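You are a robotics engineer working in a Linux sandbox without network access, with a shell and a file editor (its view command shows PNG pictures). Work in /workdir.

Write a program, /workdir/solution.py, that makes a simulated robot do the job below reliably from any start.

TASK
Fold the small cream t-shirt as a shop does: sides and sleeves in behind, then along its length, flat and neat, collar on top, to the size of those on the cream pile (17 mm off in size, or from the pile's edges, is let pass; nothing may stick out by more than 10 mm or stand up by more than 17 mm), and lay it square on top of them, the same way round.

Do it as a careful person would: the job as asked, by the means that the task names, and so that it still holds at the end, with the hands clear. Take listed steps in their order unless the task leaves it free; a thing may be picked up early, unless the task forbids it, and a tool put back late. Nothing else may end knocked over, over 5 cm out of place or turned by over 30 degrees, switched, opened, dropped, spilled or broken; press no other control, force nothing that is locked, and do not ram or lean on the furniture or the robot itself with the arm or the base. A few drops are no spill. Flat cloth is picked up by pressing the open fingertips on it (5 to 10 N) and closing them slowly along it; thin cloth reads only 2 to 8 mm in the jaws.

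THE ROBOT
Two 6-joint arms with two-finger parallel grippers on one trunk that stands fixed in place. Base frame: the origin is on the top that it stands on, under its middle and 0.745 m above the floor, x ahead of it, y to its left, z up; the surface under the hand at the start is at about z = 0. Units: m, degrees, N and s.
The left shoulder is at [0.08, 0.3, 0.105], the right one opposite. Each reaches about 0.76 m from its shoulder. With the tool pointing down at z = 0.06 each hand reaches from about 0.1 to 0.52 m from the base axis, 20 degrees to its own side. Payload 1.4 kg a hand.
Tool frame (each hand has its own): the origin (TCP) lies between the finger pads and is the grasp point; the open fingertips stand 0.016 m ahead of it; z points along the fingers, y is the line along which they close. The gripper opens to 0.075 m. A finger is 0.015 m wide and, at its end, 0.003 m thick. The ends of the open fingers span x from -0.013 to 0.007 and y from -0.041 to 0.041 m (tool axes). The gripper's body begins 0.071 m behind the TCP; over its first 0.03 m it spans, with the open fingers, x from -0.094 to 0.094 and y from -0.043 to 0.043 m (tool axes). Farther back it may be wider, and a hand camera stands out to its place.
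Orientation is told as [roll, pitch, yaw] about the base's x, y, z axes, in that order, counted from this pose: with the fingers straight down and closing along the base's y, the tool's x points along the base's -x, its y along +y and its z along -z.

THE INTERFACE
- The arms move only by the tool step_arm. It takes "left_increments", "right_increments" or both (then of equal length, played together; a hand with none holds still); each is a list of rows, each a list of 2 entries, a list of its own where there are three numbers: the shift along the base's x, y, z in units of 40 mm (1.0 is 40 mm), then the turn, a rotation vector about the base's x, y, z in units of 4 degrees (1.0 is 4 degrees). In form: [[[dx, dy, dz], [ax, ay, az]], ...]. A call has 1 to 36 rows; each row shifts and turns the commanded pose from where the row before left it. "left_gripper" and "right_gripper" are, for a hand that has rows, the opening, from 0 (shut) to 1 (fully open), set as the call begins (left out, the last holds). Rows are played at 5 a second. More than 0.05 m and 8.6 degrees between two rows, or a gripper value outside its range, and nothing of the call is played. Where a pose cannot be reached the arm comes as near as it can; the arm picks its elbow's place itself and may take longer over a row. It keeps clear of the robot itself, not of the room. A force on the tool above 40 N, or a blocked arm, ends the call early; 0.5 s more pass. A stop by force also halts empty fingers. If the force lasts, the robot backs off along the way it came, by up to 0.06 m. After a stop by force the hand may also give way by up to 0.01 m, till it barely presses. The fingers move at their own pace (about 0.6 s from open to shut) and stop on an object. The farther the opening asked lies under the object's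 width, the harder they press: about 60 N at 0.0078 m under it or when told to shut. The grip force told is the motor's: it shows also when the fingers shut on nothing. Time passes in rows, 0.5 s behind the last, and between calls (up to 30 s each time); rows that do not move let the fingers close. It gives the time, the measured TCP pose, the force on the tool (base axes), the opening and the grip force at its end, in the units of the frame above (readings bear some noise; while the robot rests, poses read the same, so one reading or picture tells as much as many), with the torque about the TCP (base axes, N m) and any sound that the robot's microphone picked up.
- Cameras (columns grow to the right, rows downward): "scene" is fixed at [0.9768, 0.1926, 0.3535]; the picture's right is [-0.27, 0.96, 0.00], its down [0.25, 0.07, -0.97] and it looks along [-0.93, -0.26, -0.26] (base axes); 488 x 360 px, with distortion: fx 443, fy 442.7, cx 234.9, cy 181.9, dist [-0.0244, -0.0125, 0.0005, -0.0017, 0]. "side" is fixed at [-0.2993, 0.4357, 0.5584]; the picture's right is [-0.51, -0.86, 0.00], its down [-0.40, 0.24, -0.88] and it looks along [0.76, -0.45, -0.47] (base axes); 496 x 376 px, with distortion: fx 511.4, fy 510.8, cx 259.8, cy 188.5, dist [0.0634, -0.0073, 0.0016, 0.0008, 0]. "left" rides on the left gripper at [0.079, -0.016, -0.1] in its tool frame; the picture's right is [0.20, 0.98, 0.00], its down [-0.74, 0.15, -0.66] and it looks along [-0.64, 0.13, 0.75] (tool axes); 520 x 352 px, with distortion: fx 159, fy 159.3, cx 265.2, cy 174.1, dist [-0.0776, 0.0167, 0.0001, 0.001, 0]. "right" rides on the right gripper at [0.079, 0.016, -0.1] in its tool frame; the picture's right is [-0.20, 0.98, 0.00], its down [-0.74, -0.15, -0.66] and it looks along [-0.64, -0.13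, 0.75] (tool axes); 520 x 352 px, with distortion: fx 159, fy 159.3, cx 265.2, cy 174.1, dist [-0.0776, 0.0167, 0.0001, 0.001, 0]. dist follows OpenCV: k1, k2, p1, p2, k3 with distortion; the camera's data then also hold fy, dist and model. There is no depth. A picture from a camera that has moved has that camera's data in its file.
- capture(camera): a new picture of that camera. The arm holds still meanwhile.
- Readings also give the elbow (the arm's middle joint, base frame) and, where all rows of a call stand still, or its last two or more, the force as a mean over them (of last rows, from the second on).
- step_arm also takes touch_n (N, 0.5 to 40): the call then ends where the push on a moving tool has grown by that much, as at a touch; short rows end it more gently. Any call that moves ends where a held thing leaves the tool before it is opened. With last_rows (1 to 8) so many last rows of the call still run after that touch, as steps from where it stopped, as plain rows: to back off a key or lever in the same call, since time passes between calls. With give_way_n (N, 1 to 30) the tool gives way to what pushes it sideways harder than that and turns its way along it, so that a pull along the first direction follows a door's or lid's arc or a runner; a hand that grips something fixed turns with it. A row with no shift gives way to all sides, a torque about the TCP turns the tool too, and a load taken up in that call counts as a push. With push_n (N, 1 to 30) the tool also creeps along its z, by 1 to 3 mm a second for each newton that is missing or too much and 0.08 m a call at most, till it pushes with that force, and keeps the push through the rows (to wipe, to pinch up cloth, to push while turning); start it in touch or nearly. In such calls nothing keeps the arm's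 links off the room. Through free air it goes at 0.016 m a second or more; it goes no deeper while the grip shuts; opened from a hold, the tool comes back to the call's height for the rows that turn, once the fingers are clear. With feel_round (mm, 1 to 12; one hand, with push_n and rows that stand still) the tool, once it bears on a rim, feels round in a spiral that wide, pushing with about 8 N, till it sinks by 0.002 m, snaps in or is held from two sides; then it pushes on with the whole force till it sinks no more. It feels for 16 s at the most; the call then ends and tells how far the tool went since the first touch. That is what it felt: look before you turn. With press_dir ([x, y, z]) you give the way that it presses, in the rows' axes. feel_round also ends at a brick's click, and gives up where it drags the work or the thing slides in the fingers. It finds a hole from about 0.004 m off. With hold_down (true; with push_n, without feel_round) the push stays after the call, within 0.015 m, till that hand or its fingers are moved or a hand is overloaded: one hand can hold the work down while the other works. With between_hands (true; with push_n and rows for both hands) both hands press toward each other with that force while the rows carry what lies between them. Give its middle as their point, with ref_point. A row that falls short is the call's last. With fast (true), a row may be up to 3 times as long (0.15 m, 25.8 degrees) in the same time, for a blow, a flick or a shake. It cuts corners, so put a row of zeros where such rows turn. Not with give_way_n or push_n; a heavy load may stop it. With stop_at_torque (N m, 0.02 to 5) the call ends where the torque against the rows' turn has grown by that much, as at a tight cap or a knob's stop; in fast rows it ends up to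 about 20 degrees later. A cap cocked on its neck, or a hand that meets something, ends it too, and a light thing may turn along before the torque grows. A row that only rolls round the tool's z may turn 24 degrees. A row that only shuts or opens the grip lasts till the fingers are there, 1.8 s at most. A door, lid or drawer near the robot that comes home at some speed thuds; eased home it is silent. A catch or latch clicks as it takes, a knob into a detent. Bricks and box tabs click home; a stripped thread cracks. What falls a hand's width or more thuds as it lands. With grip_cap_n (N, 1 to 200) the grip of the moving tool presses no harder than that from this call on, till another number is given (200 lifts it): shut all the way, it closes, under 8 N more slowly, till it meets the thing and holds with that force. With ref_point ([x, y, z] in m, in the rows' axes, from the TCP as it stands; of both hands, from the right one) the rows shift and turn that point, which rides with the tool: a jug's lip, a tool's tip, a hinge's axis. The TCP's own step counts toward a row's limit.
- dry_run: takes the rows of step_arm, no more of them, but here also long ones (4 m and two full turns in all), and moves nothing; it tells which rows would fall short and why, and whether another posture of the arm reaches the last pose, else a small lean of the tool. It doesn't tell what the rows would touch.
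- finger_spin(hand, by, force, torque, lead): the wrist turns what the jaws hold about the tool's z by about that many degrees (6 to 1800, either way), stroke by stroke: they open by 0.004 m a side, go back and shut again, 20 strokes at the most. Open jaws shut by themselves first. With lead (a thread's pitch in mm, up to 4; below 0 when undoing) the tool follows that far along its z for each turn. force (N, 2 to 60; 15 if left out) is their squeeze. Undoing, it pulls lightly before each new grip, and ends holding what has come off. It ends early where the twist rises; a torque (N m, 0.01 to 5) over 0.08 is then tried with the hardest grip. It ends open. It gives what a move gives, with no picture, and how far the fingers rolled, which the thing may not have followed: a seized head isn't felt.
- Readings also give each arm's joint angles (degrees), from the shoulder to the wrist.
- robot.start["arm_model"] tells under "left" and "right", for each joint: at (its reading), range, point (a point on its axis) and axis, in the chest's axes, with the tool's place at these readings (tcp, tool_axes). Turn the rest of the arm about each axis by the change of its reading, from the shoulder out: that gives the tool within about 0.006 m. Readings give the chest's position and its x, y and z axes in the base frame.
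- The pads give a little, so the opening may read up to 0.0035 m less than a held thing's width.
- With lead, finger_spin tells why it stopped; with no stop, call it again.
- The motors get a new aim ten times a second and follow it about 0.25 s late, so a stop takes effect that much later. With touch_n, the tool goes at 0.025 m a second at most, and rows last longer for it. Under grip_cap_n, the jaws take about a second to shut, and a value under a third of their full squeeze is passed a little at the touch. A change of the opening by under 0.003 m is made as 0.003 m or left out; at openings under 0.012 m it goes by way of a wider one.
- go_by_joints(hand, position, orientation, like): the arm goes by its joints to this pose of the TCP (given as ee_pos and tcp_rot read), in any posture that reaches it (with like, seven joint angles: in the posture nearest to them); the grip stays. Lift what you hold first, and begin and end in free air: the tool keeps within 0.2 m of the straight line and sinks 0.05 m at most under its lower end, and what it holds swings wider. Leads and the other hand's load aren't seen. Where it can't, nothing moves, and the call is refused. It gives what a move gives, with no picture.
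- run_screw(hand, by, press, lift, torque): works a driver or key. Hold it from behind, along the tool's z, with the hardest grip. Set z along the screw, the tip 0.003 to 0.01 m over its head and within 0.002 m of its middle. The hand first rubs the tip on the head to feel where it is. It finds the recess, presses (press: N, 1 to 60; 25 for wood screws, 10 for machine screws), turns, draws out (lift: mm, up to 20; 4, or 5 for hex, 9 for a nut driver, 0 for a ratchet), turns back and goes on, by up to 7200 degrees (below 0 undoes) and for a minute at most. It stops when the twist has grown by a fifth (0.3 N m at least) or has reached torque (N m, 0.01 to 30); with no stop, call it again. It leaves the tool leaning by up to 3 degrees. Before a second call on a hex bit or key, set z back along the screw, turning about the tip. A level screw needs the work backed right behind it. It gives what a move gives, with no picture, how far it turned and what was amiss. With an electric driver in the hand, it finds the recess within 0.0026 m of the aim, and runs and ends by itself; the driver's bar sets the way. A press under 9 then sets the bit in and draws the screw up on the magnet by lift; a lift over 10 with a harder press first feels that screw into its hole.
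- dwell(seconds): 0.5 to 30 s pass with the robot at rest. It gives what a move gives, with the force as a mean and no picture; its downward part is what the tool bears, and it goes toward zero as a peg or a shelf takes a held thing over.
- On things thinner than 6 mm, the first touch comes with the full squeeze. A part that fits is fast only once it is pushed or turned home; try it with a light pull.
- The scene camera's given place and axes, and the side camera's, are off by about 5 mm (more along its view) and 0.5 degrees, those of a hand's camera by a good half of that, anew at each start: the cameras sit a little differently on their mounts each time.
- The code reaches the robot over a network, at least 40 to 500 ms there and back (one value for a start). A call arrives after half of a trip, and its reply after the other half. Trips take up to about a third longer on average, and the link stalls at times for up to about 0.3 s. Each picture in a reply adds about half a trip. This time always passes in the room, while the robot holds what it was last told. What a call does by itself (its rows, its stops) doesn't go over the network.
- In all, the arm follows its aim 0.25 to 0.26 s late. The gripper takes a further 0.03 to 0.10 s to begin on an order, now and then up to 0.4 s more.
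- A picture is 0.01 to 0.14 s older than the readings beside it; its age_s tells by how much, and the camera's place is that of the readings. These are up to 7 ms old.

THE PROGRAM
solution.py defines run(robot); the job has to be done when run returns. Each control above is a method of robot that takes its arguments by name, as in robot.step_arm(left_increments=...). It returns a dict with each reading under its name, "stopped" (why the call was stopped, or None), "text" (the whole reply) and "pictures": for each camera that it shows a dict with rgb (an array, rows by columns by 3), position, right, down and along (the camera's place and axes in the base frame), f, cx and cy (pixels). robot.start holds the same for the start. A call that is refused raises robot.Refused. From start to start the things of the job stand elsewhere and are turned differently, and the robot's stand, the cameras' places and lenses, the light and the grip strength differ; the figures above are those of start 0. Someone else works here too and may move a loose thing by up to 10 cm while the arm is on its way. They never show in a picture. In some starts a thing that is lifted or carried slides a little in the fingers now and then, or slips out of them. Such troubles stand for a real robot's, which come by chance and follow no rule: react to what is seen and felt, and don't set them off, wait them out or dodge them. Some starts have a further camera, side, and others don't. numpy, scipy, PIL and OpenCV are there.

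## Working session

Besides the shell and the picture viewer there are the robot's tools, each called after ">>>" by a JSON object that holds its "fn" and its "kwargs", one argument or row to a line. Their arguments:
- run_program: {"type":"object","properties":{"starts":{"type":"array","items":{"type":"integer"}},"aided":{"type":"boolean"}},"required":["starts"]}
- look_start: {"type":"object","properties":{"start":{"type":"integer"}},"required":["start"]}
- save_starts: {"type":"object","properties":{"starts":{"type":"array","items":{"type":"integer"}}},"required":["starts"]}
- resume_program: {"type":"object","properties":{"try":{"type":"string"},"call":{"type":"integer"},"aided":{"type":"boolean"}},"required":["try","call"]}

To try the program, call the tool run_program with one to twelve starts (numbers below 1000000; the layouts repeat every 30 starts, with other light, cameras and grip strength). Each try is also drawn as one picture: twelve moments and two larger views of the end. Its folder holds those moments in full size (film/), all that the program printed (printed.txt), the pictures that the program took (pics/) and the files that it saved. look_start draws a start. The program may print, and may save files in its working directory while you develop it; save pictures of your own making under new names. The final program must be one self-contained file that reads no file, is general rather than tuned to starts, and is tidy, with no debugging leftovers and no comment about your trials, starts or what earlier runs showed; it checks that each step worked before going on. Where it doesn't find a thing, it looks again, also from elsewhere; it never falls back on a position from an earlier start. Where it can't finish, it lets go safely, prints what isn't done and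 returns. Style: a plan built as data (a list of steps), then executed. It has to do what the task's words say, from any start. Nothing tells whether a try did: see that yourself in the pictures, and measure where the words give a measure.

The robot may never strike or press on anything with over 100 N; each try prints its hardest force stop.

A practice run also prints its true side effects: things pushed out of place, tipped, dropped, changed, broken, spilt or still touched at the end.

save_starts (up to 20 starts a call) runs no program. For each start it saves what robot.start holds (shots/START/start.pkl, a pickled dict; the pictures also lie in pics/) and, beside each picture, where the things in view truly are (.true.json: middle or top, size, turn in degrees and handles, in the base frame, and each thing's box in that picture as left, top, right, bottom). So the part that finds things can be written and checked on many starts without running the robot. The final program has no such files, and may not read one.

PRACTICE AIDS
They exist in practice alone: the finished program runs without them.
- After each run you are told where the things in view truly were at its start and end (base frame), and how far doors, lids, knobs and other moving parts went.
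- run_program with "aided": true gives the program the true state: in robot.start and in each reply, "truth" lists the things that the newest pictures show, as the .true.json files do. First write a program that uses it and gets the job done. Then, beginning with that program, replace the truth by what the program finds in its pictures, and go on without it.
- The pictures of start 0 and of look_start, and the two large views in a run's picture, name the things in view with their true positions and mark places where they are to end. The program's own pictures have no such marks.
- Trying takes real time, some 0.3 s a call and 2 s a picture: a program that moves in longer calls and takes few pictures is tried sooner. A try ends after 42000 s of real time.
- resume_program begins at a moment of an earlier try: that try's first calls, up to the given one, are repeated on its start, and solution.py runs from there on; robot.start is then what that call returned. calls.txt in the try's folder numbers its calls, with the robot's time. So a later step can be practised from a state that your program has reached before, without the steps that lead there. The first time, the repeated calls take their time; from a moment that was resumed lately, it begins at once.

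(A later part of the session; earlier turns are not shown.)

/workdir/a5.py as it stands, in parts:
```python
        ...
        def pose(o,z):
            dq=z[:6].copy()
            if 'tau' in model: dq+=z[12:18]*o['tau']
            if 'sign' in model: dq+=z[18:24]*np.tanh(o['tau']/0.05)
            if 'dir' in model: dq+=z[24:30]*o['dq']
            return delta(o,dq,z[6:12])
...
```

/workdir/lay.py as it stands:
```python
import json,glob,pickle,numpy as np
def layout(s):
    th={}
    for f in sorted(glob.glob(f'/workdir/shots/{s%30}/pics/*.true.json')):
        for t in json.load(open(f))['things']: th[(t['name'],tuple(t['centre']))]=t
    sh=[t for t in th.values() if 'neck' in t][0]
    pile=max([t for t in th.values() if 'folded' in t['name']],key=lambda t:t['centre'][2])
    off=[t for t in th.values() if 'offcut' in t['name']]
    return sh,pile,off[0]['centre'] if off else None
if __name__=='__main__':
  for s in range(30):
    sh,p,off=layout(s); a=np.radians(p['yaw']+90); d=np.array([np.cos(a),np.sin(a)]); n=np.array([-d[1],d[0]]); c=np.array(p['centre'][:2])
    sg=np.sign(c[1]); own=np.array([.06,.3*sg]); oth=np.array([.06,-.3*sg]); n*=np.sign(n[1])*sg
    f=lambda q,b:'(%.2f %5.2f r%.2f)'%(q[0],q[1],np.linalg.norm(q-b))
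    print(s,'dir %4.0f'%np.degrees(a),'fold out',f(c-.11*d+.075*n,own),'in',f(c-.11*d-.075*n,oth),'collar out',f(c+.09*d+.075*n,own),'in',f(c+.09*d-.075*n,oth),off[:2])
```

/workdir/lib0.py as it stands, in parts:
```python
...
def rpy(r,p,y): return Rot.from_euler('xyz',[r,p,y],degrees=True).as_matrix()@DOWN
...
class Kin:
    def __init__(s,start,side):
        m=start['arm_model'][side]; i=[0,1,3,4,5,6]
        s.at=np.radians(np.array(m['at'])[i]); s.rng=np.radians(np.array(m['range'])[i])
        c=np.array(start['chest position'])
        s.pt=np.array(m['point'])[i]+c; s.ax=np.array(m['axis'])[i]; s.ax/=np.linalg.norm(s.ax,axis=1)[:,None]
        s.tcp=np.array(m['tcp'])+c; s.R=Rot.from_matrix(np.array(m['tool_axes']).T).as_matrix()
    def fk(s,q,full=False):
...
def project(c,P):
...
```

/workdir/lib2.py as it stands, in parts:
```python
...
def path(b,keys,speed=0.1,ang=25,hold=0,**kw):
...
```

View /workdir/v/a.jpg

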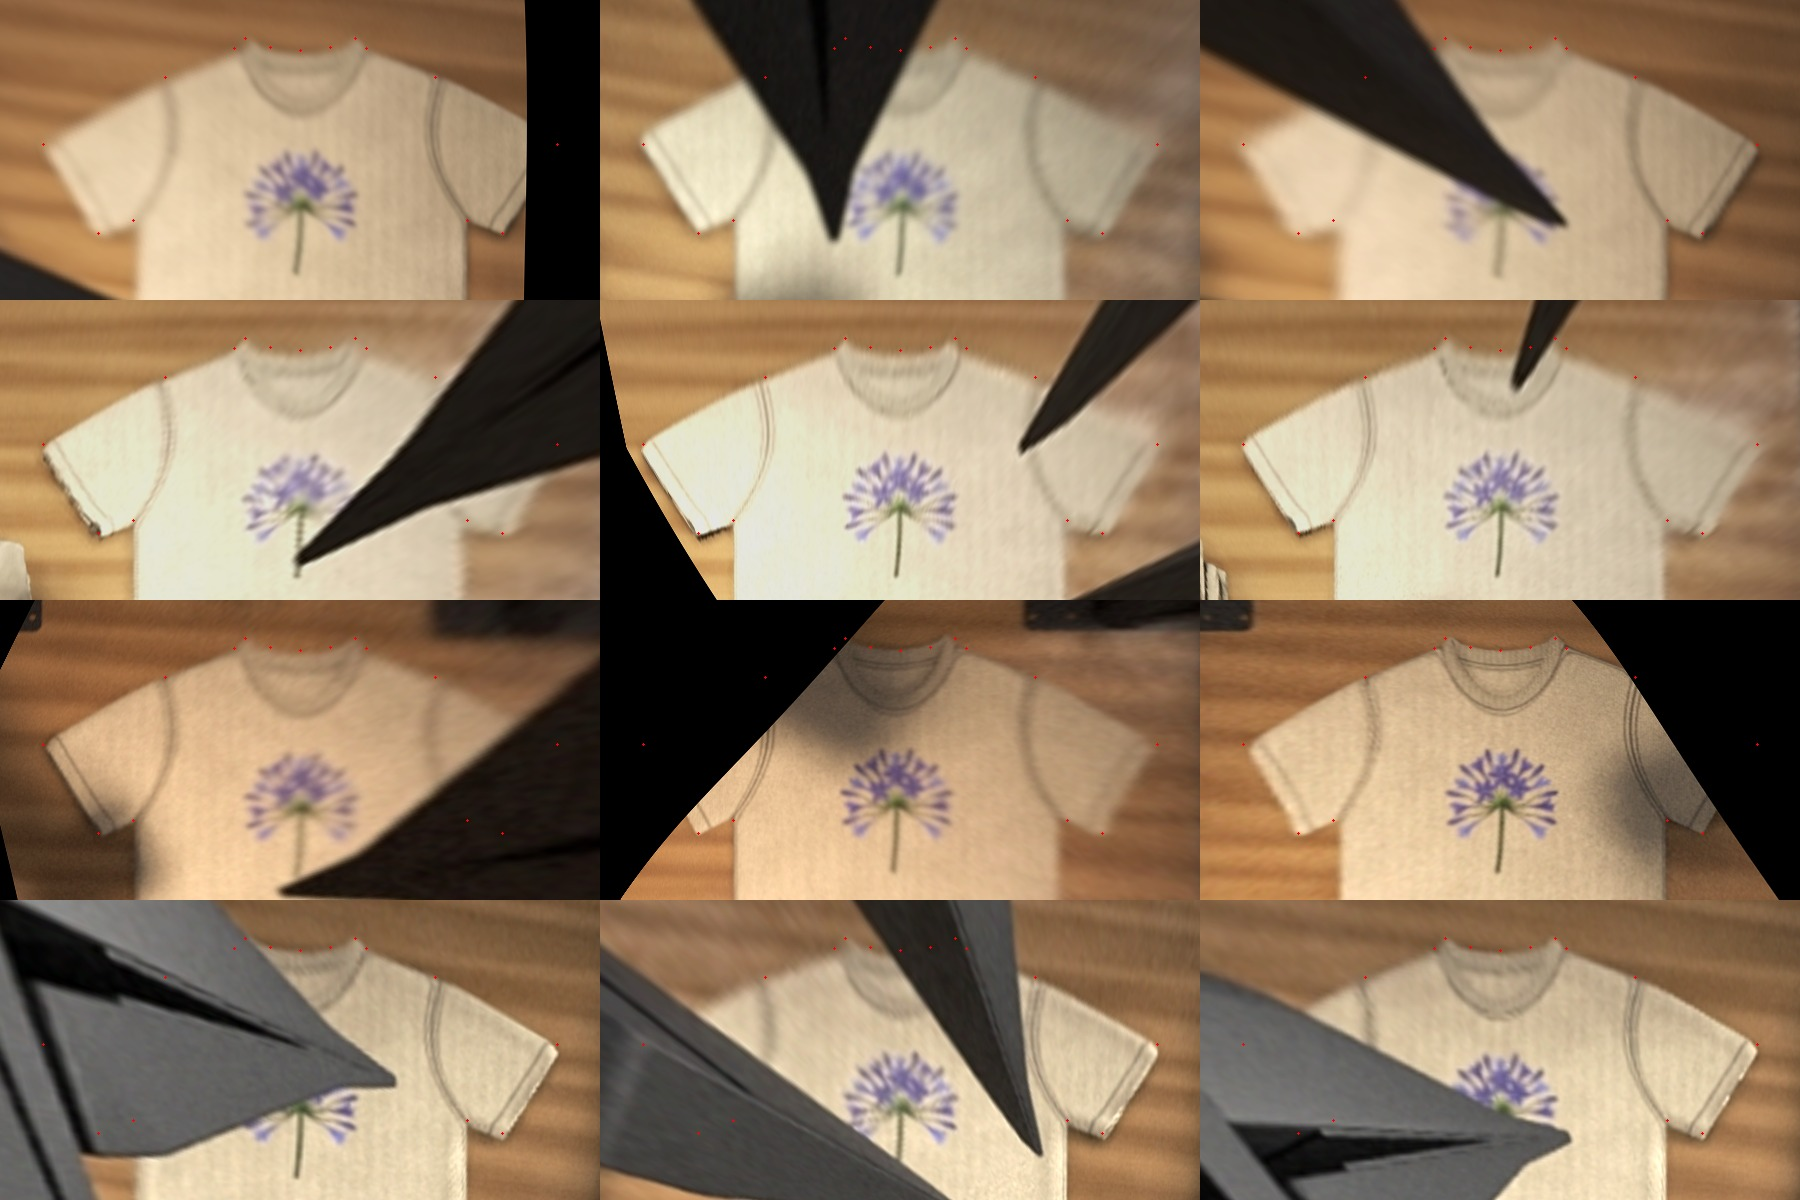

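```bash
mkdir -p /workdir/src; cd /workdir/src; cat > p1.py <<'E'
"""Fold the cream t-shirt as a shop does and lay it on the cream pile.

Both hands pinch the cloth on a fold line, lift it until it hangs, and sweep it
down so that the hanging part goes underneath: first each side with its sleeve,
then the hem half, this last fold being laid straight on to the pile. The hand
cameras are matched against the shirt's pattern, which tells both where the
cloth is and where the fingertips truly are.
"""
import itertools
from collections import namedtuple

import cv2
import numpy as np
from scipy.ndimage import map_coordinates
from scipy.spatial.transform import Rotation

SIDES = ("left", "right")
UP = np.array([0.0, 0.0, 1.0])
TOOL_X, TOOL_Y, TOOL_Z = np.eye(3)
TOOL_DOWN = np.diag([-1.0, 1.0, -1.0])
FINGERTIP = np.array([-0.003, 0.0, 0.016])
LENS = np.array([0.079, 0.0, -0.1])
FULL_GAP = 0.075


class Failed(Exception):
    """A step did not work and cannot be put right."""


def unit(vector):
    return vector / np.linalg.norm(vector, axis=-1, keepdims=True)


def turn(rotvec):
    return Rotation.from_rotvec(rotvec).as_matrix()


def turn_between(first, second):
    return Rotation.from_matrix(second @ np.swapaxes(first, -1, -2)).as_rotvec()


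def heading(angle):
    return np.array([np.cos(angle), np.sin(angle), 0.0])


# ---------------------------------------------------------------- kinematics

class Arm:
    """One arm's kinematics, and the balls that stand for its bulk."""

    JOINTS = [0, 1, 3, 4, 5, 6]
    HAND_BALLS = np.array([[0.0, 0.0, 0.004], [-0.009, 0.0, -0.04], [-0.046, 0.018, -0.08], [-0.046, -0.018, -0.08],
                           [-0.013, 0.0, -0.08], [0.035, 0.0, -0.115], LENS])
    RADII = np.array([0.045, 0.051, 0.036, 0.032, 0.032, 0.052, 0.04, 0.05, 0.04, 0.042, 0.046, 0.03, 0.032,
                      0.012, 0.026, 0.028, 0.028, 0.025, 0.012, 0.018])
    FOOT, WRIST, TIP = 4, 10, 13

    def __init__(self, start, side):
        model, chest = start["arm_model"][side], np.array(start["chest position"])
        self.sign = 1.0 if side == "left" else -1.0
        self.rest = np.radians(np.array(model["at"])[self.JOINTS])
        self.low, self.high = np.radians(np.array(model["range"])[self.JOINTS]).T
        self.points = np.array(model["point"])[self.JOINTS] + chest
        self.axes = unit(np.array(model["axis"])[self.JOINTS])
        self.crosses = [np.cross(np.eye(3), axis) for axis in self.axes]
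        self.tcp = np.array(model["tcp"]) + chest
        self.tool = Rotation.from_matrix(np.array(model["tool_axes"]).T).as_matrix()

    def chain(self, q):
        """TCP, tool axes, joint points and joint axes for joint angles of shape (..., 6)."""
        rot, shift = np.broadcast_to(np.eye(3), q.shape[:-1] + (3, 3)), 0.0
        points, axes = [], []
        for k, cross in enumerate(self.crosses):
            points.append(rot @ self.points[k] + shift)
            axes.append(rot @ self.axes[k])
            angle = (q[..., k] - self.rest[k])[..., None, None]
            rot = rot @ (np.eye(3) + np.sin(angle) * cross + (1 - np.cos(angle)) * (cross @ cross))
            shift = points[k] - rot @ self.points[k]
        return rot @ self.tcp + shift, rot @ self.tool, np.stack(points, -2), np.stack(axes, -2)

    def angles_for(self, tcp, tool, q):
        """Joint angles near q that give this pose."""
        for _ in range(6):
            here, axes_here, points, axes = self.chain(q)
            jacobian = np.vstack([np.cross(axes, here - points).T, axes.T])
            error = np.r_[tcp - here, turn_between(axes_here, tool)]
            q = q + np.linalg.solve(jacobian.T @ jacobian + 1e-5 * np.eye(6), jacobian.T @ error)
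        return q

    def balls(self, chain):
        tcp, tool, points, axes = chain
        foot, shoulder, elbow, wrist, roll, spin = np.moveaxis(points, -2, 0)
        along = unit(wrist - elbow)
        bar = elbow + 0.058 * np.cross(along, axes[..., 2, :]) + 0.014 * along
        links = [foot * [1, 1, 0] + 0.035 * UP]
        links += [shoulder + share * (elbow - shoulder) for share in (0, 0.25, 0.5, 0.75, 1)]
        links += [bar + share * (wrist - bar) for share in (0, 0.33, 0.67, 1)]
        links += [roll, roll - 0.038 * self.sign * axes[..., 4, :], spin]
        hand = tcp[..., None, :] + self.HAND_BALLS @ np.swapaxes(tool, -1, -2)
        return np.concatenate([np.stack(links, -2), hand], -2)


# ------------------------------------------------------------------ postures

# A point of the tool is to be at a place, give or take slack. Each aim is
# (axis of the tool, direction in the room, wanted cosine between them, slack).
Goal = namedtuple("Goal", "point place slack aims")


def grip_goal(place, ridge, outward, lean=0.0, slack=0.002, level=0.35, square=0.25):
    """Fingertips at place, closing across ridge, the wrist leaning outward by lean degrees."""
    fingers = -np.cos(np.radians(lean)) * UP - np.sin(np.radians(lean)) * outward
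    return Goal(FINGERTIP, place, slack,
                [(TOOL_Y, ridge, 0.0, square), (TOOL_Y, fingers, 0.0, level), (TOOL_Z, ridge, 0.0, 0.6),
                 (TOOL_Z, fingers, 1.0, 0.6)])


def look_goal(target, height, wide):
    """The camera over target, with the wide side of its view along wide."""
    clear_view = unit(np.array([-0.22, 0.0, 1.0]))
    return Goal(LENS, target + height * UP, 0.03,
                [(clear_view, np.cross(wide, UP), 0.0, 0.08), (clear_view, wide, 0.0, 0.35),
                 (TOOL_X, wide, 0.0, 0.3), (TOOL_Z, UP, -1.0, 0.5)])


class Planner:
    """Finds joint angles for both arms along a row of waypoints by least squares."""

    MAST = np.array([[0.0, 0.0, 0.03]] + [[-0.05 * z, 0.0, z] for z in (0.09, 0.15, 0.21, 0.27, 0.33)])
    MAST_RADII = np.array([0.065] + [0.03] * 5)
    JOINT_MARGIN = np.radians([8, 8, 22, 4, 15, 5])

    def __init__(self, arms):
        self.arms = arms
        self.errors = np.zeros((2, 6))
        self.pile = None
        self.bounds = [-0.43, 0.43]
        self.wariness = 0.0

    def hindrances(self, q, true_balls, floor):
        """How far the arms come too near their limits, themselves and the room, in units of slack."""
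        def gaps(first, second, first_radii, second_radii):
            squares = (first ** 2).sum(-1)[..., None] + (second ** 2).sum(-1)[..., None, :]
            squares = squares - 2 * first @ np.swapaxes(second, -1, -2)
            return (np.sqrt(np.maximum(squares, 1e-9)) - second_radii).min(-1) - first_radii

        radii, foot, wrist, tip = Arm.RADII, Arm.FOOT, Arm.WRIST, Arm.TIP
        read_balls = [arm.balls(arm.chain(q[..., k, :])) for k, arm in enumerate(self.arms)]
        near = [0.03 + self.wariness - gaps(*balls, radii, radii) for balls in (read_balls, true_balls)]
        for k, arm in enumerate(self.arms):
            read, true = read_balls[k], true_balls[k][..., wrist:, :]
            near.append(0.006 + self.wariness - gaps(read[..., wrist:, :], read[..., :foot, :], radii[wrist:], radii[:foot]))
            near.append(0.01 - gaps(read[..., wrist:, :], self.MAST, radii[wrist:], self.MAST_RADII))
            margin = np.where(np.arange(wrist, len(radii)) == tip, -0.03, 0.012) + radii[wrist:]
            near.append(np.maximum(margin, radii[wrist:] + floor[:, None]) - true[..., 2])
            near.append(np.maximum(true[..., 1] - self.bounds[1], self.bounds[0] - true[..., 1]) + radii[wrist:])
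            if self.pile is not None:
                near.append(np.maximum(margin, radii[wrist:] + floor[:, None] / 2) - self.pile.distance(true))
            angles = q[..., k, :]
            beyond = np.maximum(arm.low + self.JOINT_MARGIN - angles, angles - arm.high + self.JOINT_MARGIN)
            near.append(0.15 * beyond)
        return np.maximum(np.concatenate(near, -1), 0) / 0.004

    def terms(self, q, wishes, floor):
        """Residuals of each waypoint, and the quantities that are to change little between waypoints."""
        points, places, slacks, axes, directions, cosines, aim_slacks, span = wishes
        chains = [arm.chain(q[..., k, :] + self.errors[k]) for k, arm in enumerate(self.arms)]
        tcp, tool = (np.stack([chain[i] for chain in chains], -2 - i) for i in (0, 1))
        there = tcp + np.einsum("...ij,...j->...i", tool, points)
        aims = (np.einsum("...ij,...tj,...ti->...t", tool, axes, directions) - cosines) / aim_slacks
        apart = np.linalg.norm(there[..., 0, :] - there[..., 1, :], axis=-1)
        stretch = span * (apart - np.linalg.norm(places[:, 0] - places[:, 1], axis=-1)) / 0.001
        balls = [arm.balls(chain) for arm, chain in zip(self.arms, chains)]
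        flat = q.shape[:-2] + (-1,)
        residuals = [((there - places) / slacks).reshape(flat), aims.reshape(flat), stretch[..., None],
                     self.hindrances(q, balls, floor)]
        steady = [q.reshape(flat) / 0.5, tool.reshape(flat) / 0.45, tcp.reshape(flat) / 0.3]
        return np.concatenate(residuals, -1), np.concatenate(steady, -1)

    def solve(self, waypoints, q, floor=-1.0, fixed=(), span=False, rounds=40):
        """Joint angles (waypoints, 2, 6) near the guess q, and their cost. Waypoints in fixed stay as guessed."""
        count = len(waypoints)
        free = Goal(FINGERTIP, UP, 1e3, [(TOOL_Z, UP, 0.0, 1e3)] * 4)
        goals = [[waypoint.get(side, free) for side in SIDES] for waypoint in waypoints]
        wishes = [np.array([[goal[i] * np.ones(3) for goal in pair] for pair in goals]) for i in range(3)]
        wishes += [np.array([[[aim[i] for aim in goal.aims] for goal in pair] for pair in goals]) for i in range(4)]
        wishes.append(np.ones(count) * span)
        floor = np.ones(count) * floor
        loose = np.ones((count, 12), bool)
        loose[list(fixed)] = False
        loose = loose.ravel()
        nudges = np.vstack([np.zeros(12), 1e-4 * np.eye(12)]).reshape(13, 1, 2, 6)

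        def linearise(q):
            own, steady = self.terms(q + nudges, wishes, floor)
            blocks = np.eye(count), np.diff(np.eye(count), axis=0)
            jacobian = [np.einsum("ab,jbm->ambj", block, (part[1:] - part[0]) / 1e-4).reshape(-1, 12 * count)
                        for block, part in zip(blocks, (own, steady))]
            residual = np.r_[own[0].ravel(), np.diff(steady[0], axis=0).ravel()]
            live = residual != 0
            return residual[live], np.vstack(jacobian)[live][:, loose]

        damping = 30.0
        residual, jacobian = linearise(q)
        for _ in range(rounds):
            step = np.zeros(12 * count)
            step[loose] = -np.linalg.solve(jacobian.T @ jacobian + damping * np.eye(loose.sum()), jacobian.T @ residual)
            trial = q + np.clip(step, -0.4, 0.4).reshape(q.shape)
            outcome = linearise(trial)
            gain = residual @ residual - outcome[0] @ outcome[0]
            if gain > 0:
                q, (residual, jacobian), damping = trial, outcome, damping / 3
                if gain < 0.01 and damping < 10:
                    break
            else:
                damping = damping * 5 + 1
        return q, residual @ residual

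    def guesses(self, waypoints, side):
        """First guesses for one arm: one for each way round that the hand could take."""
        arm = self.arms[SIDES.index(side)]
        places = np.array([waypoint[side].place for waypoint in waypoints]) - arm.points[0]
        reach = np.clip(np.hypot(places[:, 0], places[:, 1]), 0.15, 0.7)
        q = np.tile(np.radians([0.0, 0.0, 0.0, 50.0, 90.0, 0.0]), (len(waypoints), 1))
        q[:, 0] = np.arctan2(places[:, 1], places[:, 0]) * arm.axes[0, 2]
        q[:, 1] = np.radians(np.interp(reach, [0.15, 0.4, 0.7], [-25, 15, 55]))
        q[:, 2] = np.radians(np.interp(reach, [0.15, 0.4, 0.7], [130, 90, 45]))
        return [q + np.radians([0, 0, 0, 0, 0, spin]) for spin in (-70, 70)]

    def best(self, waypoints, span=False):
        """The cheapest solution over the ways round that the two hands could take."""
        starts = itertools.product(*[self.guesses(waypoints, side) for side in SIDES])
        tries = [self.solve(waypoints, np.stack(start, 1), span=span, rounds=18) for start in starts]
        return self.solve(waypoints, min(tries, key=lambda outcome: outcome[1])[0], span=span)

    def transit(self, first, last):
        """A way through free air between two postures."""
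        count = int(np.clip(np.abs(last - first).max() / 0.15, 2, 12)) + 1
        q = np.linspace(first, last, count)
        return self.solve([{}] * count, q, floor=0.06, fixed=(0, -1), rounds=25)[0][1:]
E
cd ..; cat > t1.py <<'E'
import sys,time,pickle; sys.path.insert(0,'src')
from p1 import *
from lay import layout
np.set_printoptions(precision=0,suppress=True,linewidth=200)
class Pile:
    def __init__(s,t): s.c=np.array(t['centre'])*[1,1,0]; s.d=heading(np.radians(t['yaw']+90)); s.n=np.cross(UP,s.d)
    def distance(s,X):
        X=X-s.c; e=np.stack([np.abs(X@s.d)-.115,np.abs(X@s.n)-.095,X[...,2]-.042],-1)
        return np.linalg.norm(np.maximum(e,0),axis=-1)+np.minimum(e.max(-1),0)
def show(P,W,q,d):
    out=''
    for k,h in enumerate(SIDES):
        p,R,_,_=P.arms[k].chain(q[:,k]); tip=p+R@FINGERTIP; e=np.linalg.norm(tip-[w[h].place for w in W],axis=1)*1e3
        dd=np.array([w[h].aims[0][1] for w in W]); f=np.array([w[h].aims[1][1] for w in W]); a=lambda x:np.degrees(np.arcsin(x))
        i=[0,len(W)//2,-1]
        out+=' | %s e%2.0f tilt%s yaw%s rollerr%s'%(h[0],e.max(),a((R[:,:,2]*dd).sum(1))[i],a((R[:,:,1]*dd).sum(1))[i],a((R[:,:,1]*f).sum(1))[i])
    return out
def length(P,N,v,pile,g=0.022):
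    u=np.cross(UP,v); M=N+0.225*v; ud=u*np.sign(u[1]); pn=pile.n*np.sign(pile.n[1]); sp=0.072
    def wp(c,z,ud,**k):
        out=np.cross(ud,UP); out*=np.sign(out@v)
        return {h:grip_goal(c+s*sp*ud+z*UP,ud,out,**k) for h,s in zip(SIDES,(1,-1))}
    F=pile.c-(0.1145-g)*pile.d; T=pile.c+0.1145*pile.d
    W=[wp(M,0.005,ud,level=0.02,square=0.12),wp(M,0.13,ud,slack=0.01),wp(M,0.26,ud,slack=0.02),wp((M+T)/2,0.27,unit(ud+pn),slack=np.array([.04,.04,.01])),wp(T,0.25,pn,slack=0.005),wp((T+F)/2,0.15,pn,slack=0.005),wp(F+.03*pile.d,0.08,pn,slack=.004),wp(F,0.06,pn,lean=25)]
    return W
if __name__=='__main__':
  for s in range(30):
    st=pickle.load(open(f'shots/{s}/start.pkl','rb')); P=Planner([Arm(st,h) for h in SIDES])
    sh,pt,_=layout(s); pile=P.pile=Pile(pt); N=np.array(sh['neck'])*[1,1,0]; c=np.array(sh['own_corners']); v=unit(((c[0]+c[1])/2-N)*[1,1,0])
    ext=abs(pile.c[1])+abs(pile.d[1])*.1145+abs(pile.n[1])*.0945+0.04; P.bounds=[-max(ext,.43),max(ext,.43)]
    N[1]-=(N+.225*v)[1]
    W=length(P,N,v,pile); t=time.time(); q,c=P.best(W,span=True)
    print('%2d %4.0f %.1fs b%.2f'%(s,c,time.time()-t,ext),show(P,W,q,0))
E
OMP_NUM_THREADS=1 python t1.py
```

```text
 0   46 0.5s b0.42  | l e 6 tilt[-12. -52. -58.] yaw[-0.  6. 16.] rollerr[  0. -14. -43.] | r e 7 tilt[13. -1. -5.] yaw[ 1. -1. -1.] rollerr[  0. -21. -36.]
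 1   32 0.5s b0.41  | l e 9 tilt[-14.   4.   5.] yaw[-0.  1.  1.] rollerr[  0. -25.  25.] | r e 6 tilt[17. 52. 24.] yaw[-0.  4. -1.] rollerr[-0. 13. -8.]
 2   48 0.3s b0.48  | l e 7 tilt[-15. -44. -52.] yaw[-0.  6. 12.] rollerr[  0. -11. -39.] | r e 9 tilt[ 18.  13. -12.] yaw[-0.  4. -1.] rollerr[-0. 34. 26.]
 3   46 0.3s b0.49  | l e 8 tilt[-14.   6.  -3.] yaw[ 4. -0. -0.] rollerr[ -0.  23. -17.] | r e 7 tilt[11. 55. 28.] yaw[-0. 16. -0.] rollerr[ -0.  29. -13.]
 4   39 0.5s b0.41  | l e 7 tilt[-12.   1.  -2.] yaw[ 0. -1.  1.] rollerr[ -0.  25. -15.] | r e 5 tilt[14. 52. 27.] yaw[-0. 14. -1.] rollerr[ -0.  25. -15.]
 5   34 0.5s b0.45  | l e 7 tilt[-13.   8.  11.] yaw[ 1. -4.  2.] rollerr[ -0.  21. -26.] | r e 7 tilt[12. 49. 42.] yaw[-0. -1. -1.] rollerr[ -0.   6. -21.]
 6   33 0.4s b0.38  | l e 8 tilt[-13.  -7.  -9.] yaw[ 0. -2.  2.] rollerr[ -0.  21. -36.] | r e 7 tilt[12. 44. 17.] yaw[-0.  9. -1.] rollerr[ -0.  20. -12.]
 7   41 0.4s b0.45  | l e 8 tilt[-11.   9.  15.] yaw[-0.  2.  3.] rollerr[  0. -25.  27.] | r e 6 tilt[21. 59. 33.] yaw[-0.  5.  0.] rollerr[-0. 18. -8.]
 8   44 0.3s b0.49  | l e 9 tilt[-12.  12.  16.] yaw[-0.  1.  4.] rollerr[  0. -21.  23.] | r e 7 tilt[21. 64. 39.] yaw[-0.  7. -1.] rollerr[ -0.  15. -12.]
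 9   37 0.5s b0.42  | l e 7 tilt[-12.   5.   2.] yaw[ 0. -1.  1.] rollerr[ -0.  23. -16.] | r e 6 tilt[14. 53. 32.] yaw[-0. 12. -0.] rollerr[ -0.  21. -16.]
10   55 0.3s b0.49  | l e 8 tilt[-11.   8.   5.] yaw[ 2. -1. -0.] rollerr[ -0.  29. -16.] | r e 6 tilt[15. 61. 37.] yaw[-0. 21.  0.] rollerr[ -0.  29. -11.]
11   67 0.4s b0.50  | l e 9 tilt[-12.   6.   1.] yaw[-0. -2.  1.] rollerr[  0. -30.  18.] | r e 7 tilt[13. 25. 19.] yaw[  3. -16.  11.] rollerr[  0. -66.   1.]
12   48 0.5s b0.52  | l e 8 tilt[-12. -63. -62.] yaw[ 0. -2.  5.] rollerr[  0.  -5. -19.] | r e21 tilt[ 13. -22. -12.] yaw[ 4. -4.  1.] rollerr[  0. -13. -23.]
13   40 0.4s b0.44  | l e10 tilt[-11.  15.  12.] yaw[-0.  0.  3.] rollerr[  0. -19.  21.] | r e 7 tilt[21. 56. 32.] yaw[-0.  7. -0.] rollerr[-0. 19. -8.]
14   30 0.5s b0.38  | l e 7 tilt[-13.  -4.  -3.] yaw[ 1. -4.  2.] rollerr[ -0.  21. -18.] | r e 6 tilt[12. 46. 26.] yaw[-0.  5. -0.] rollerr[ -0.  15. -17.]
15   53 0.3s b0.51  | l e 7 tilt[-18. -59. -60.] yaw[-0.  4. 14.] rollerr[  0. -11. -44.] | r e17 tilt[ 15. -12. -16.] yaw[-0.  2. -3.] rollerr[-0. 21. 24.]
16   29 0.4s b0.36  | l e 7 tilt[-12.  -6.  -7.] yaw[ 3. -5.  2.] rollerr[ -0.  21. -17.] | r e 7 tilt[14. 44. 20.] yaw[-0.  4. -0.] rollerr[ -0.  15. -16.]
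17   47 0.4s b0.46  | l e 9 tilt[-13.   1.  -9.] yaw[-0.  0. -1.] rollerr[  0. -24.  19.] | r e 6 tilt[13. 23. 16.] yaw[  2. -11.   4.] rollerr[  0. -50.  12.]
18   45 0.4s b0.48  | l e10 tilt[-11.  17.  17.] yaw[-0.  1.  3.] rollerr[  0. -20.  17.] | r e 7 tilt[22. 63. 41.] yaw[-0.  7. -3.] rollerr[ -0.  16. -18.]
19   36 0.4s b0.43  | l e 8 tilt[-12.   7.  14.] yaw[-0.  5.  1.] rollerr[  0. -20.  26.] | r e 7 tilt[20. 50. 36.] yaw[-0. -1. -2.] rollerr[ -0.  11. -15.]
20   36 0.3s b0.37  | l e 5 tilt[-18. -30. -26.] yaw[ 6.  2. -6.] rollerr[-0. 17. 56.] | r e 8 tilt[ 9. 19. 12.] yaw[0. 1. 1.] rollerr[-0. 16. 28.]
21   44 0.4s b0.48  | l e 9 tilt[-12.  11.  -2.] yaw[-0.  0.  1.] rollerr[  0. -22.  18.] | r e 7 tilt[20. 54. 23.] yaw[-0. 13. -1.] rollerr[ -0.  28. -10.]
22   40 0.3s b0.45  | l e 6 tilt[-12.  12.   8.] yaw[ 2. -5. -4.] rollerr[ -0.  30. -28.] | r e 6 tilt[13. 60. 37.] yaw[-0.  3.  1.] rollerr[-0. 14. -7.]
23   42 0.3s b0.48  | l e10 tilt[-14.  14.   3.] yaw[-0. -2.  2.] rollerr[  0. -19.  19.] | r e 6 tilt[19. 58. 27.] yaw[-0. 12. -1.] rollerr[ -0.  19. -12.]
24   43 0.3s b0.47  | l e 8 tilt[-12.  11.  14.] yaw[ 2. -2. -6.] rollerr[ -0.  22. -24.] | r e 7 tilt[14. 62. 44.] yaw[-0.  8.  1.] rollerr[-0. 16. -9.]
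25   37 0.3s b0.42  | l e 8 tilt[-12.   3.  -5.] yaw[ 0. -0.  1.] rollerr[ -0.  22. -16.] | r e 6 tilt[13. 49. 24.] yaw[-0. 13. -0.] rollerr[ -0.  24. -15.]
26   40 0.5s b0.45  | l e 8 tilt[-12.   9.   8.] yaw[ 1. -1.  0.] rollerr[ -0.  23. -16.] | r e 6 tilt[13. 58. 39.] yaw[-0. 10. -1.] rollerr[ -0.  18. -17.]
27   37 0.6s b0.42  | l e 8 tilt[-13.   3.  -5.] yaw[ 1. -0.  2.] rollerr[ -0.  21. -22.] | r e 6 tilt[12. 48. 24.] yaw[-0. 13. -0.] rollerr[ -0.  25. -14.]
28   72 0.3s b0.53  | l e 9 tilt[-15.  -2.  -5.] yaw[-0.  1. -0.] rollerr[  0. -26.  17.] | r e 8 tilt[11. 15. 18.] yaw[  1. -21.   1.] rollerr[  0. -67.   3.]
29   45 0.3s b0.42  | l e 5 tilt[-24. -27. -18.] yaw[  7.  -5. -12.] rollerr[-0. 23. 68.] | r e 7 tilt[14. 15. -1.] yaw[ 0.  2. -1.] rollerr[  0. -17. -29.]
```

```bash
cd /workdir; cat > c7.py <<'E'
from lib0 import *
d=pickle.load(open('runs/007_start48/cal.pkl','rb')); ims=[]
def hulls(gap):
    out=[]
    for s in (1,-1):
        pts=[(0.007,0,0.018),(0.007,0.004,0.018),(-0.013,0,0.018),(-0.013,0.004,0.018),(0.008,-0.001,-0.02),(0.008,0.008,-0.02),(-0.03,0.012,-0.02),(-0.03,-0.001,-0.02)]
        out.append(np.array([(x,s*(gap/2+y),z) for x,y,z in pts]))
        pts=[(0.008,-0.001,-0.02),(0.008,0.008,-0.02),(-0.03,0.012,-0.02),(-0.03,-0.001,-0.02),(-0.005,-0.001,-0.07),(-0.005,0.03,-0.07),(-0.07,0.03,-0.07),(-0.07,0,-0.07)]
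        out.append(np.array([(x,s*(gap/2+y),z) for x,y,z in pts]))
    out.append(np.array([(x,y,z) for x in (-0.005,-0.09) for y in (-.045,.045) for z in (-0.068,-0.1)]))
    return out
st=d['start']
for h in ('left','right'):
    sets=[[r for r in d['recs'] if r['h']==h and abs(r['r'][h+'_finger_gap']-g)<0.004] for g in (0,0.045)]+[[dict(pic=st['pictures'][h],r=st)]]
    for rs in sets:
        im=np.mean([r['pic']['rgb'] for r in rs],0); im=np.clip((im/200)**0.6*255,0,255).astype(np.uint8)[:,:,::-1]; im=cv2.resize(im,None,fx=2,fy=2,interpolation=cv2.INTER_CUBIC)
        r=rs[0]; p=np.array(r['r'][h+'_ee_pos']); R=rpy(*r['r'][h+'_tcp_rot']); gap=r['r'][h+'_finger_gap']
        for H_ in hulls(gap): cv2.polylines(im,[cv2.convexHull((project(r['pic'],p+H_@R.T)*2+.5).astype(np.int32))],True,(0,255,0),1)
        ims.append(im[230:,220:860])
cv2.imwrite('v/a.jpg',np.vstack([np.hstack(ims[:3]),np.hstack(ims[3:])]),[1,90])
E
python c7.py
```

```text
(no output)
```

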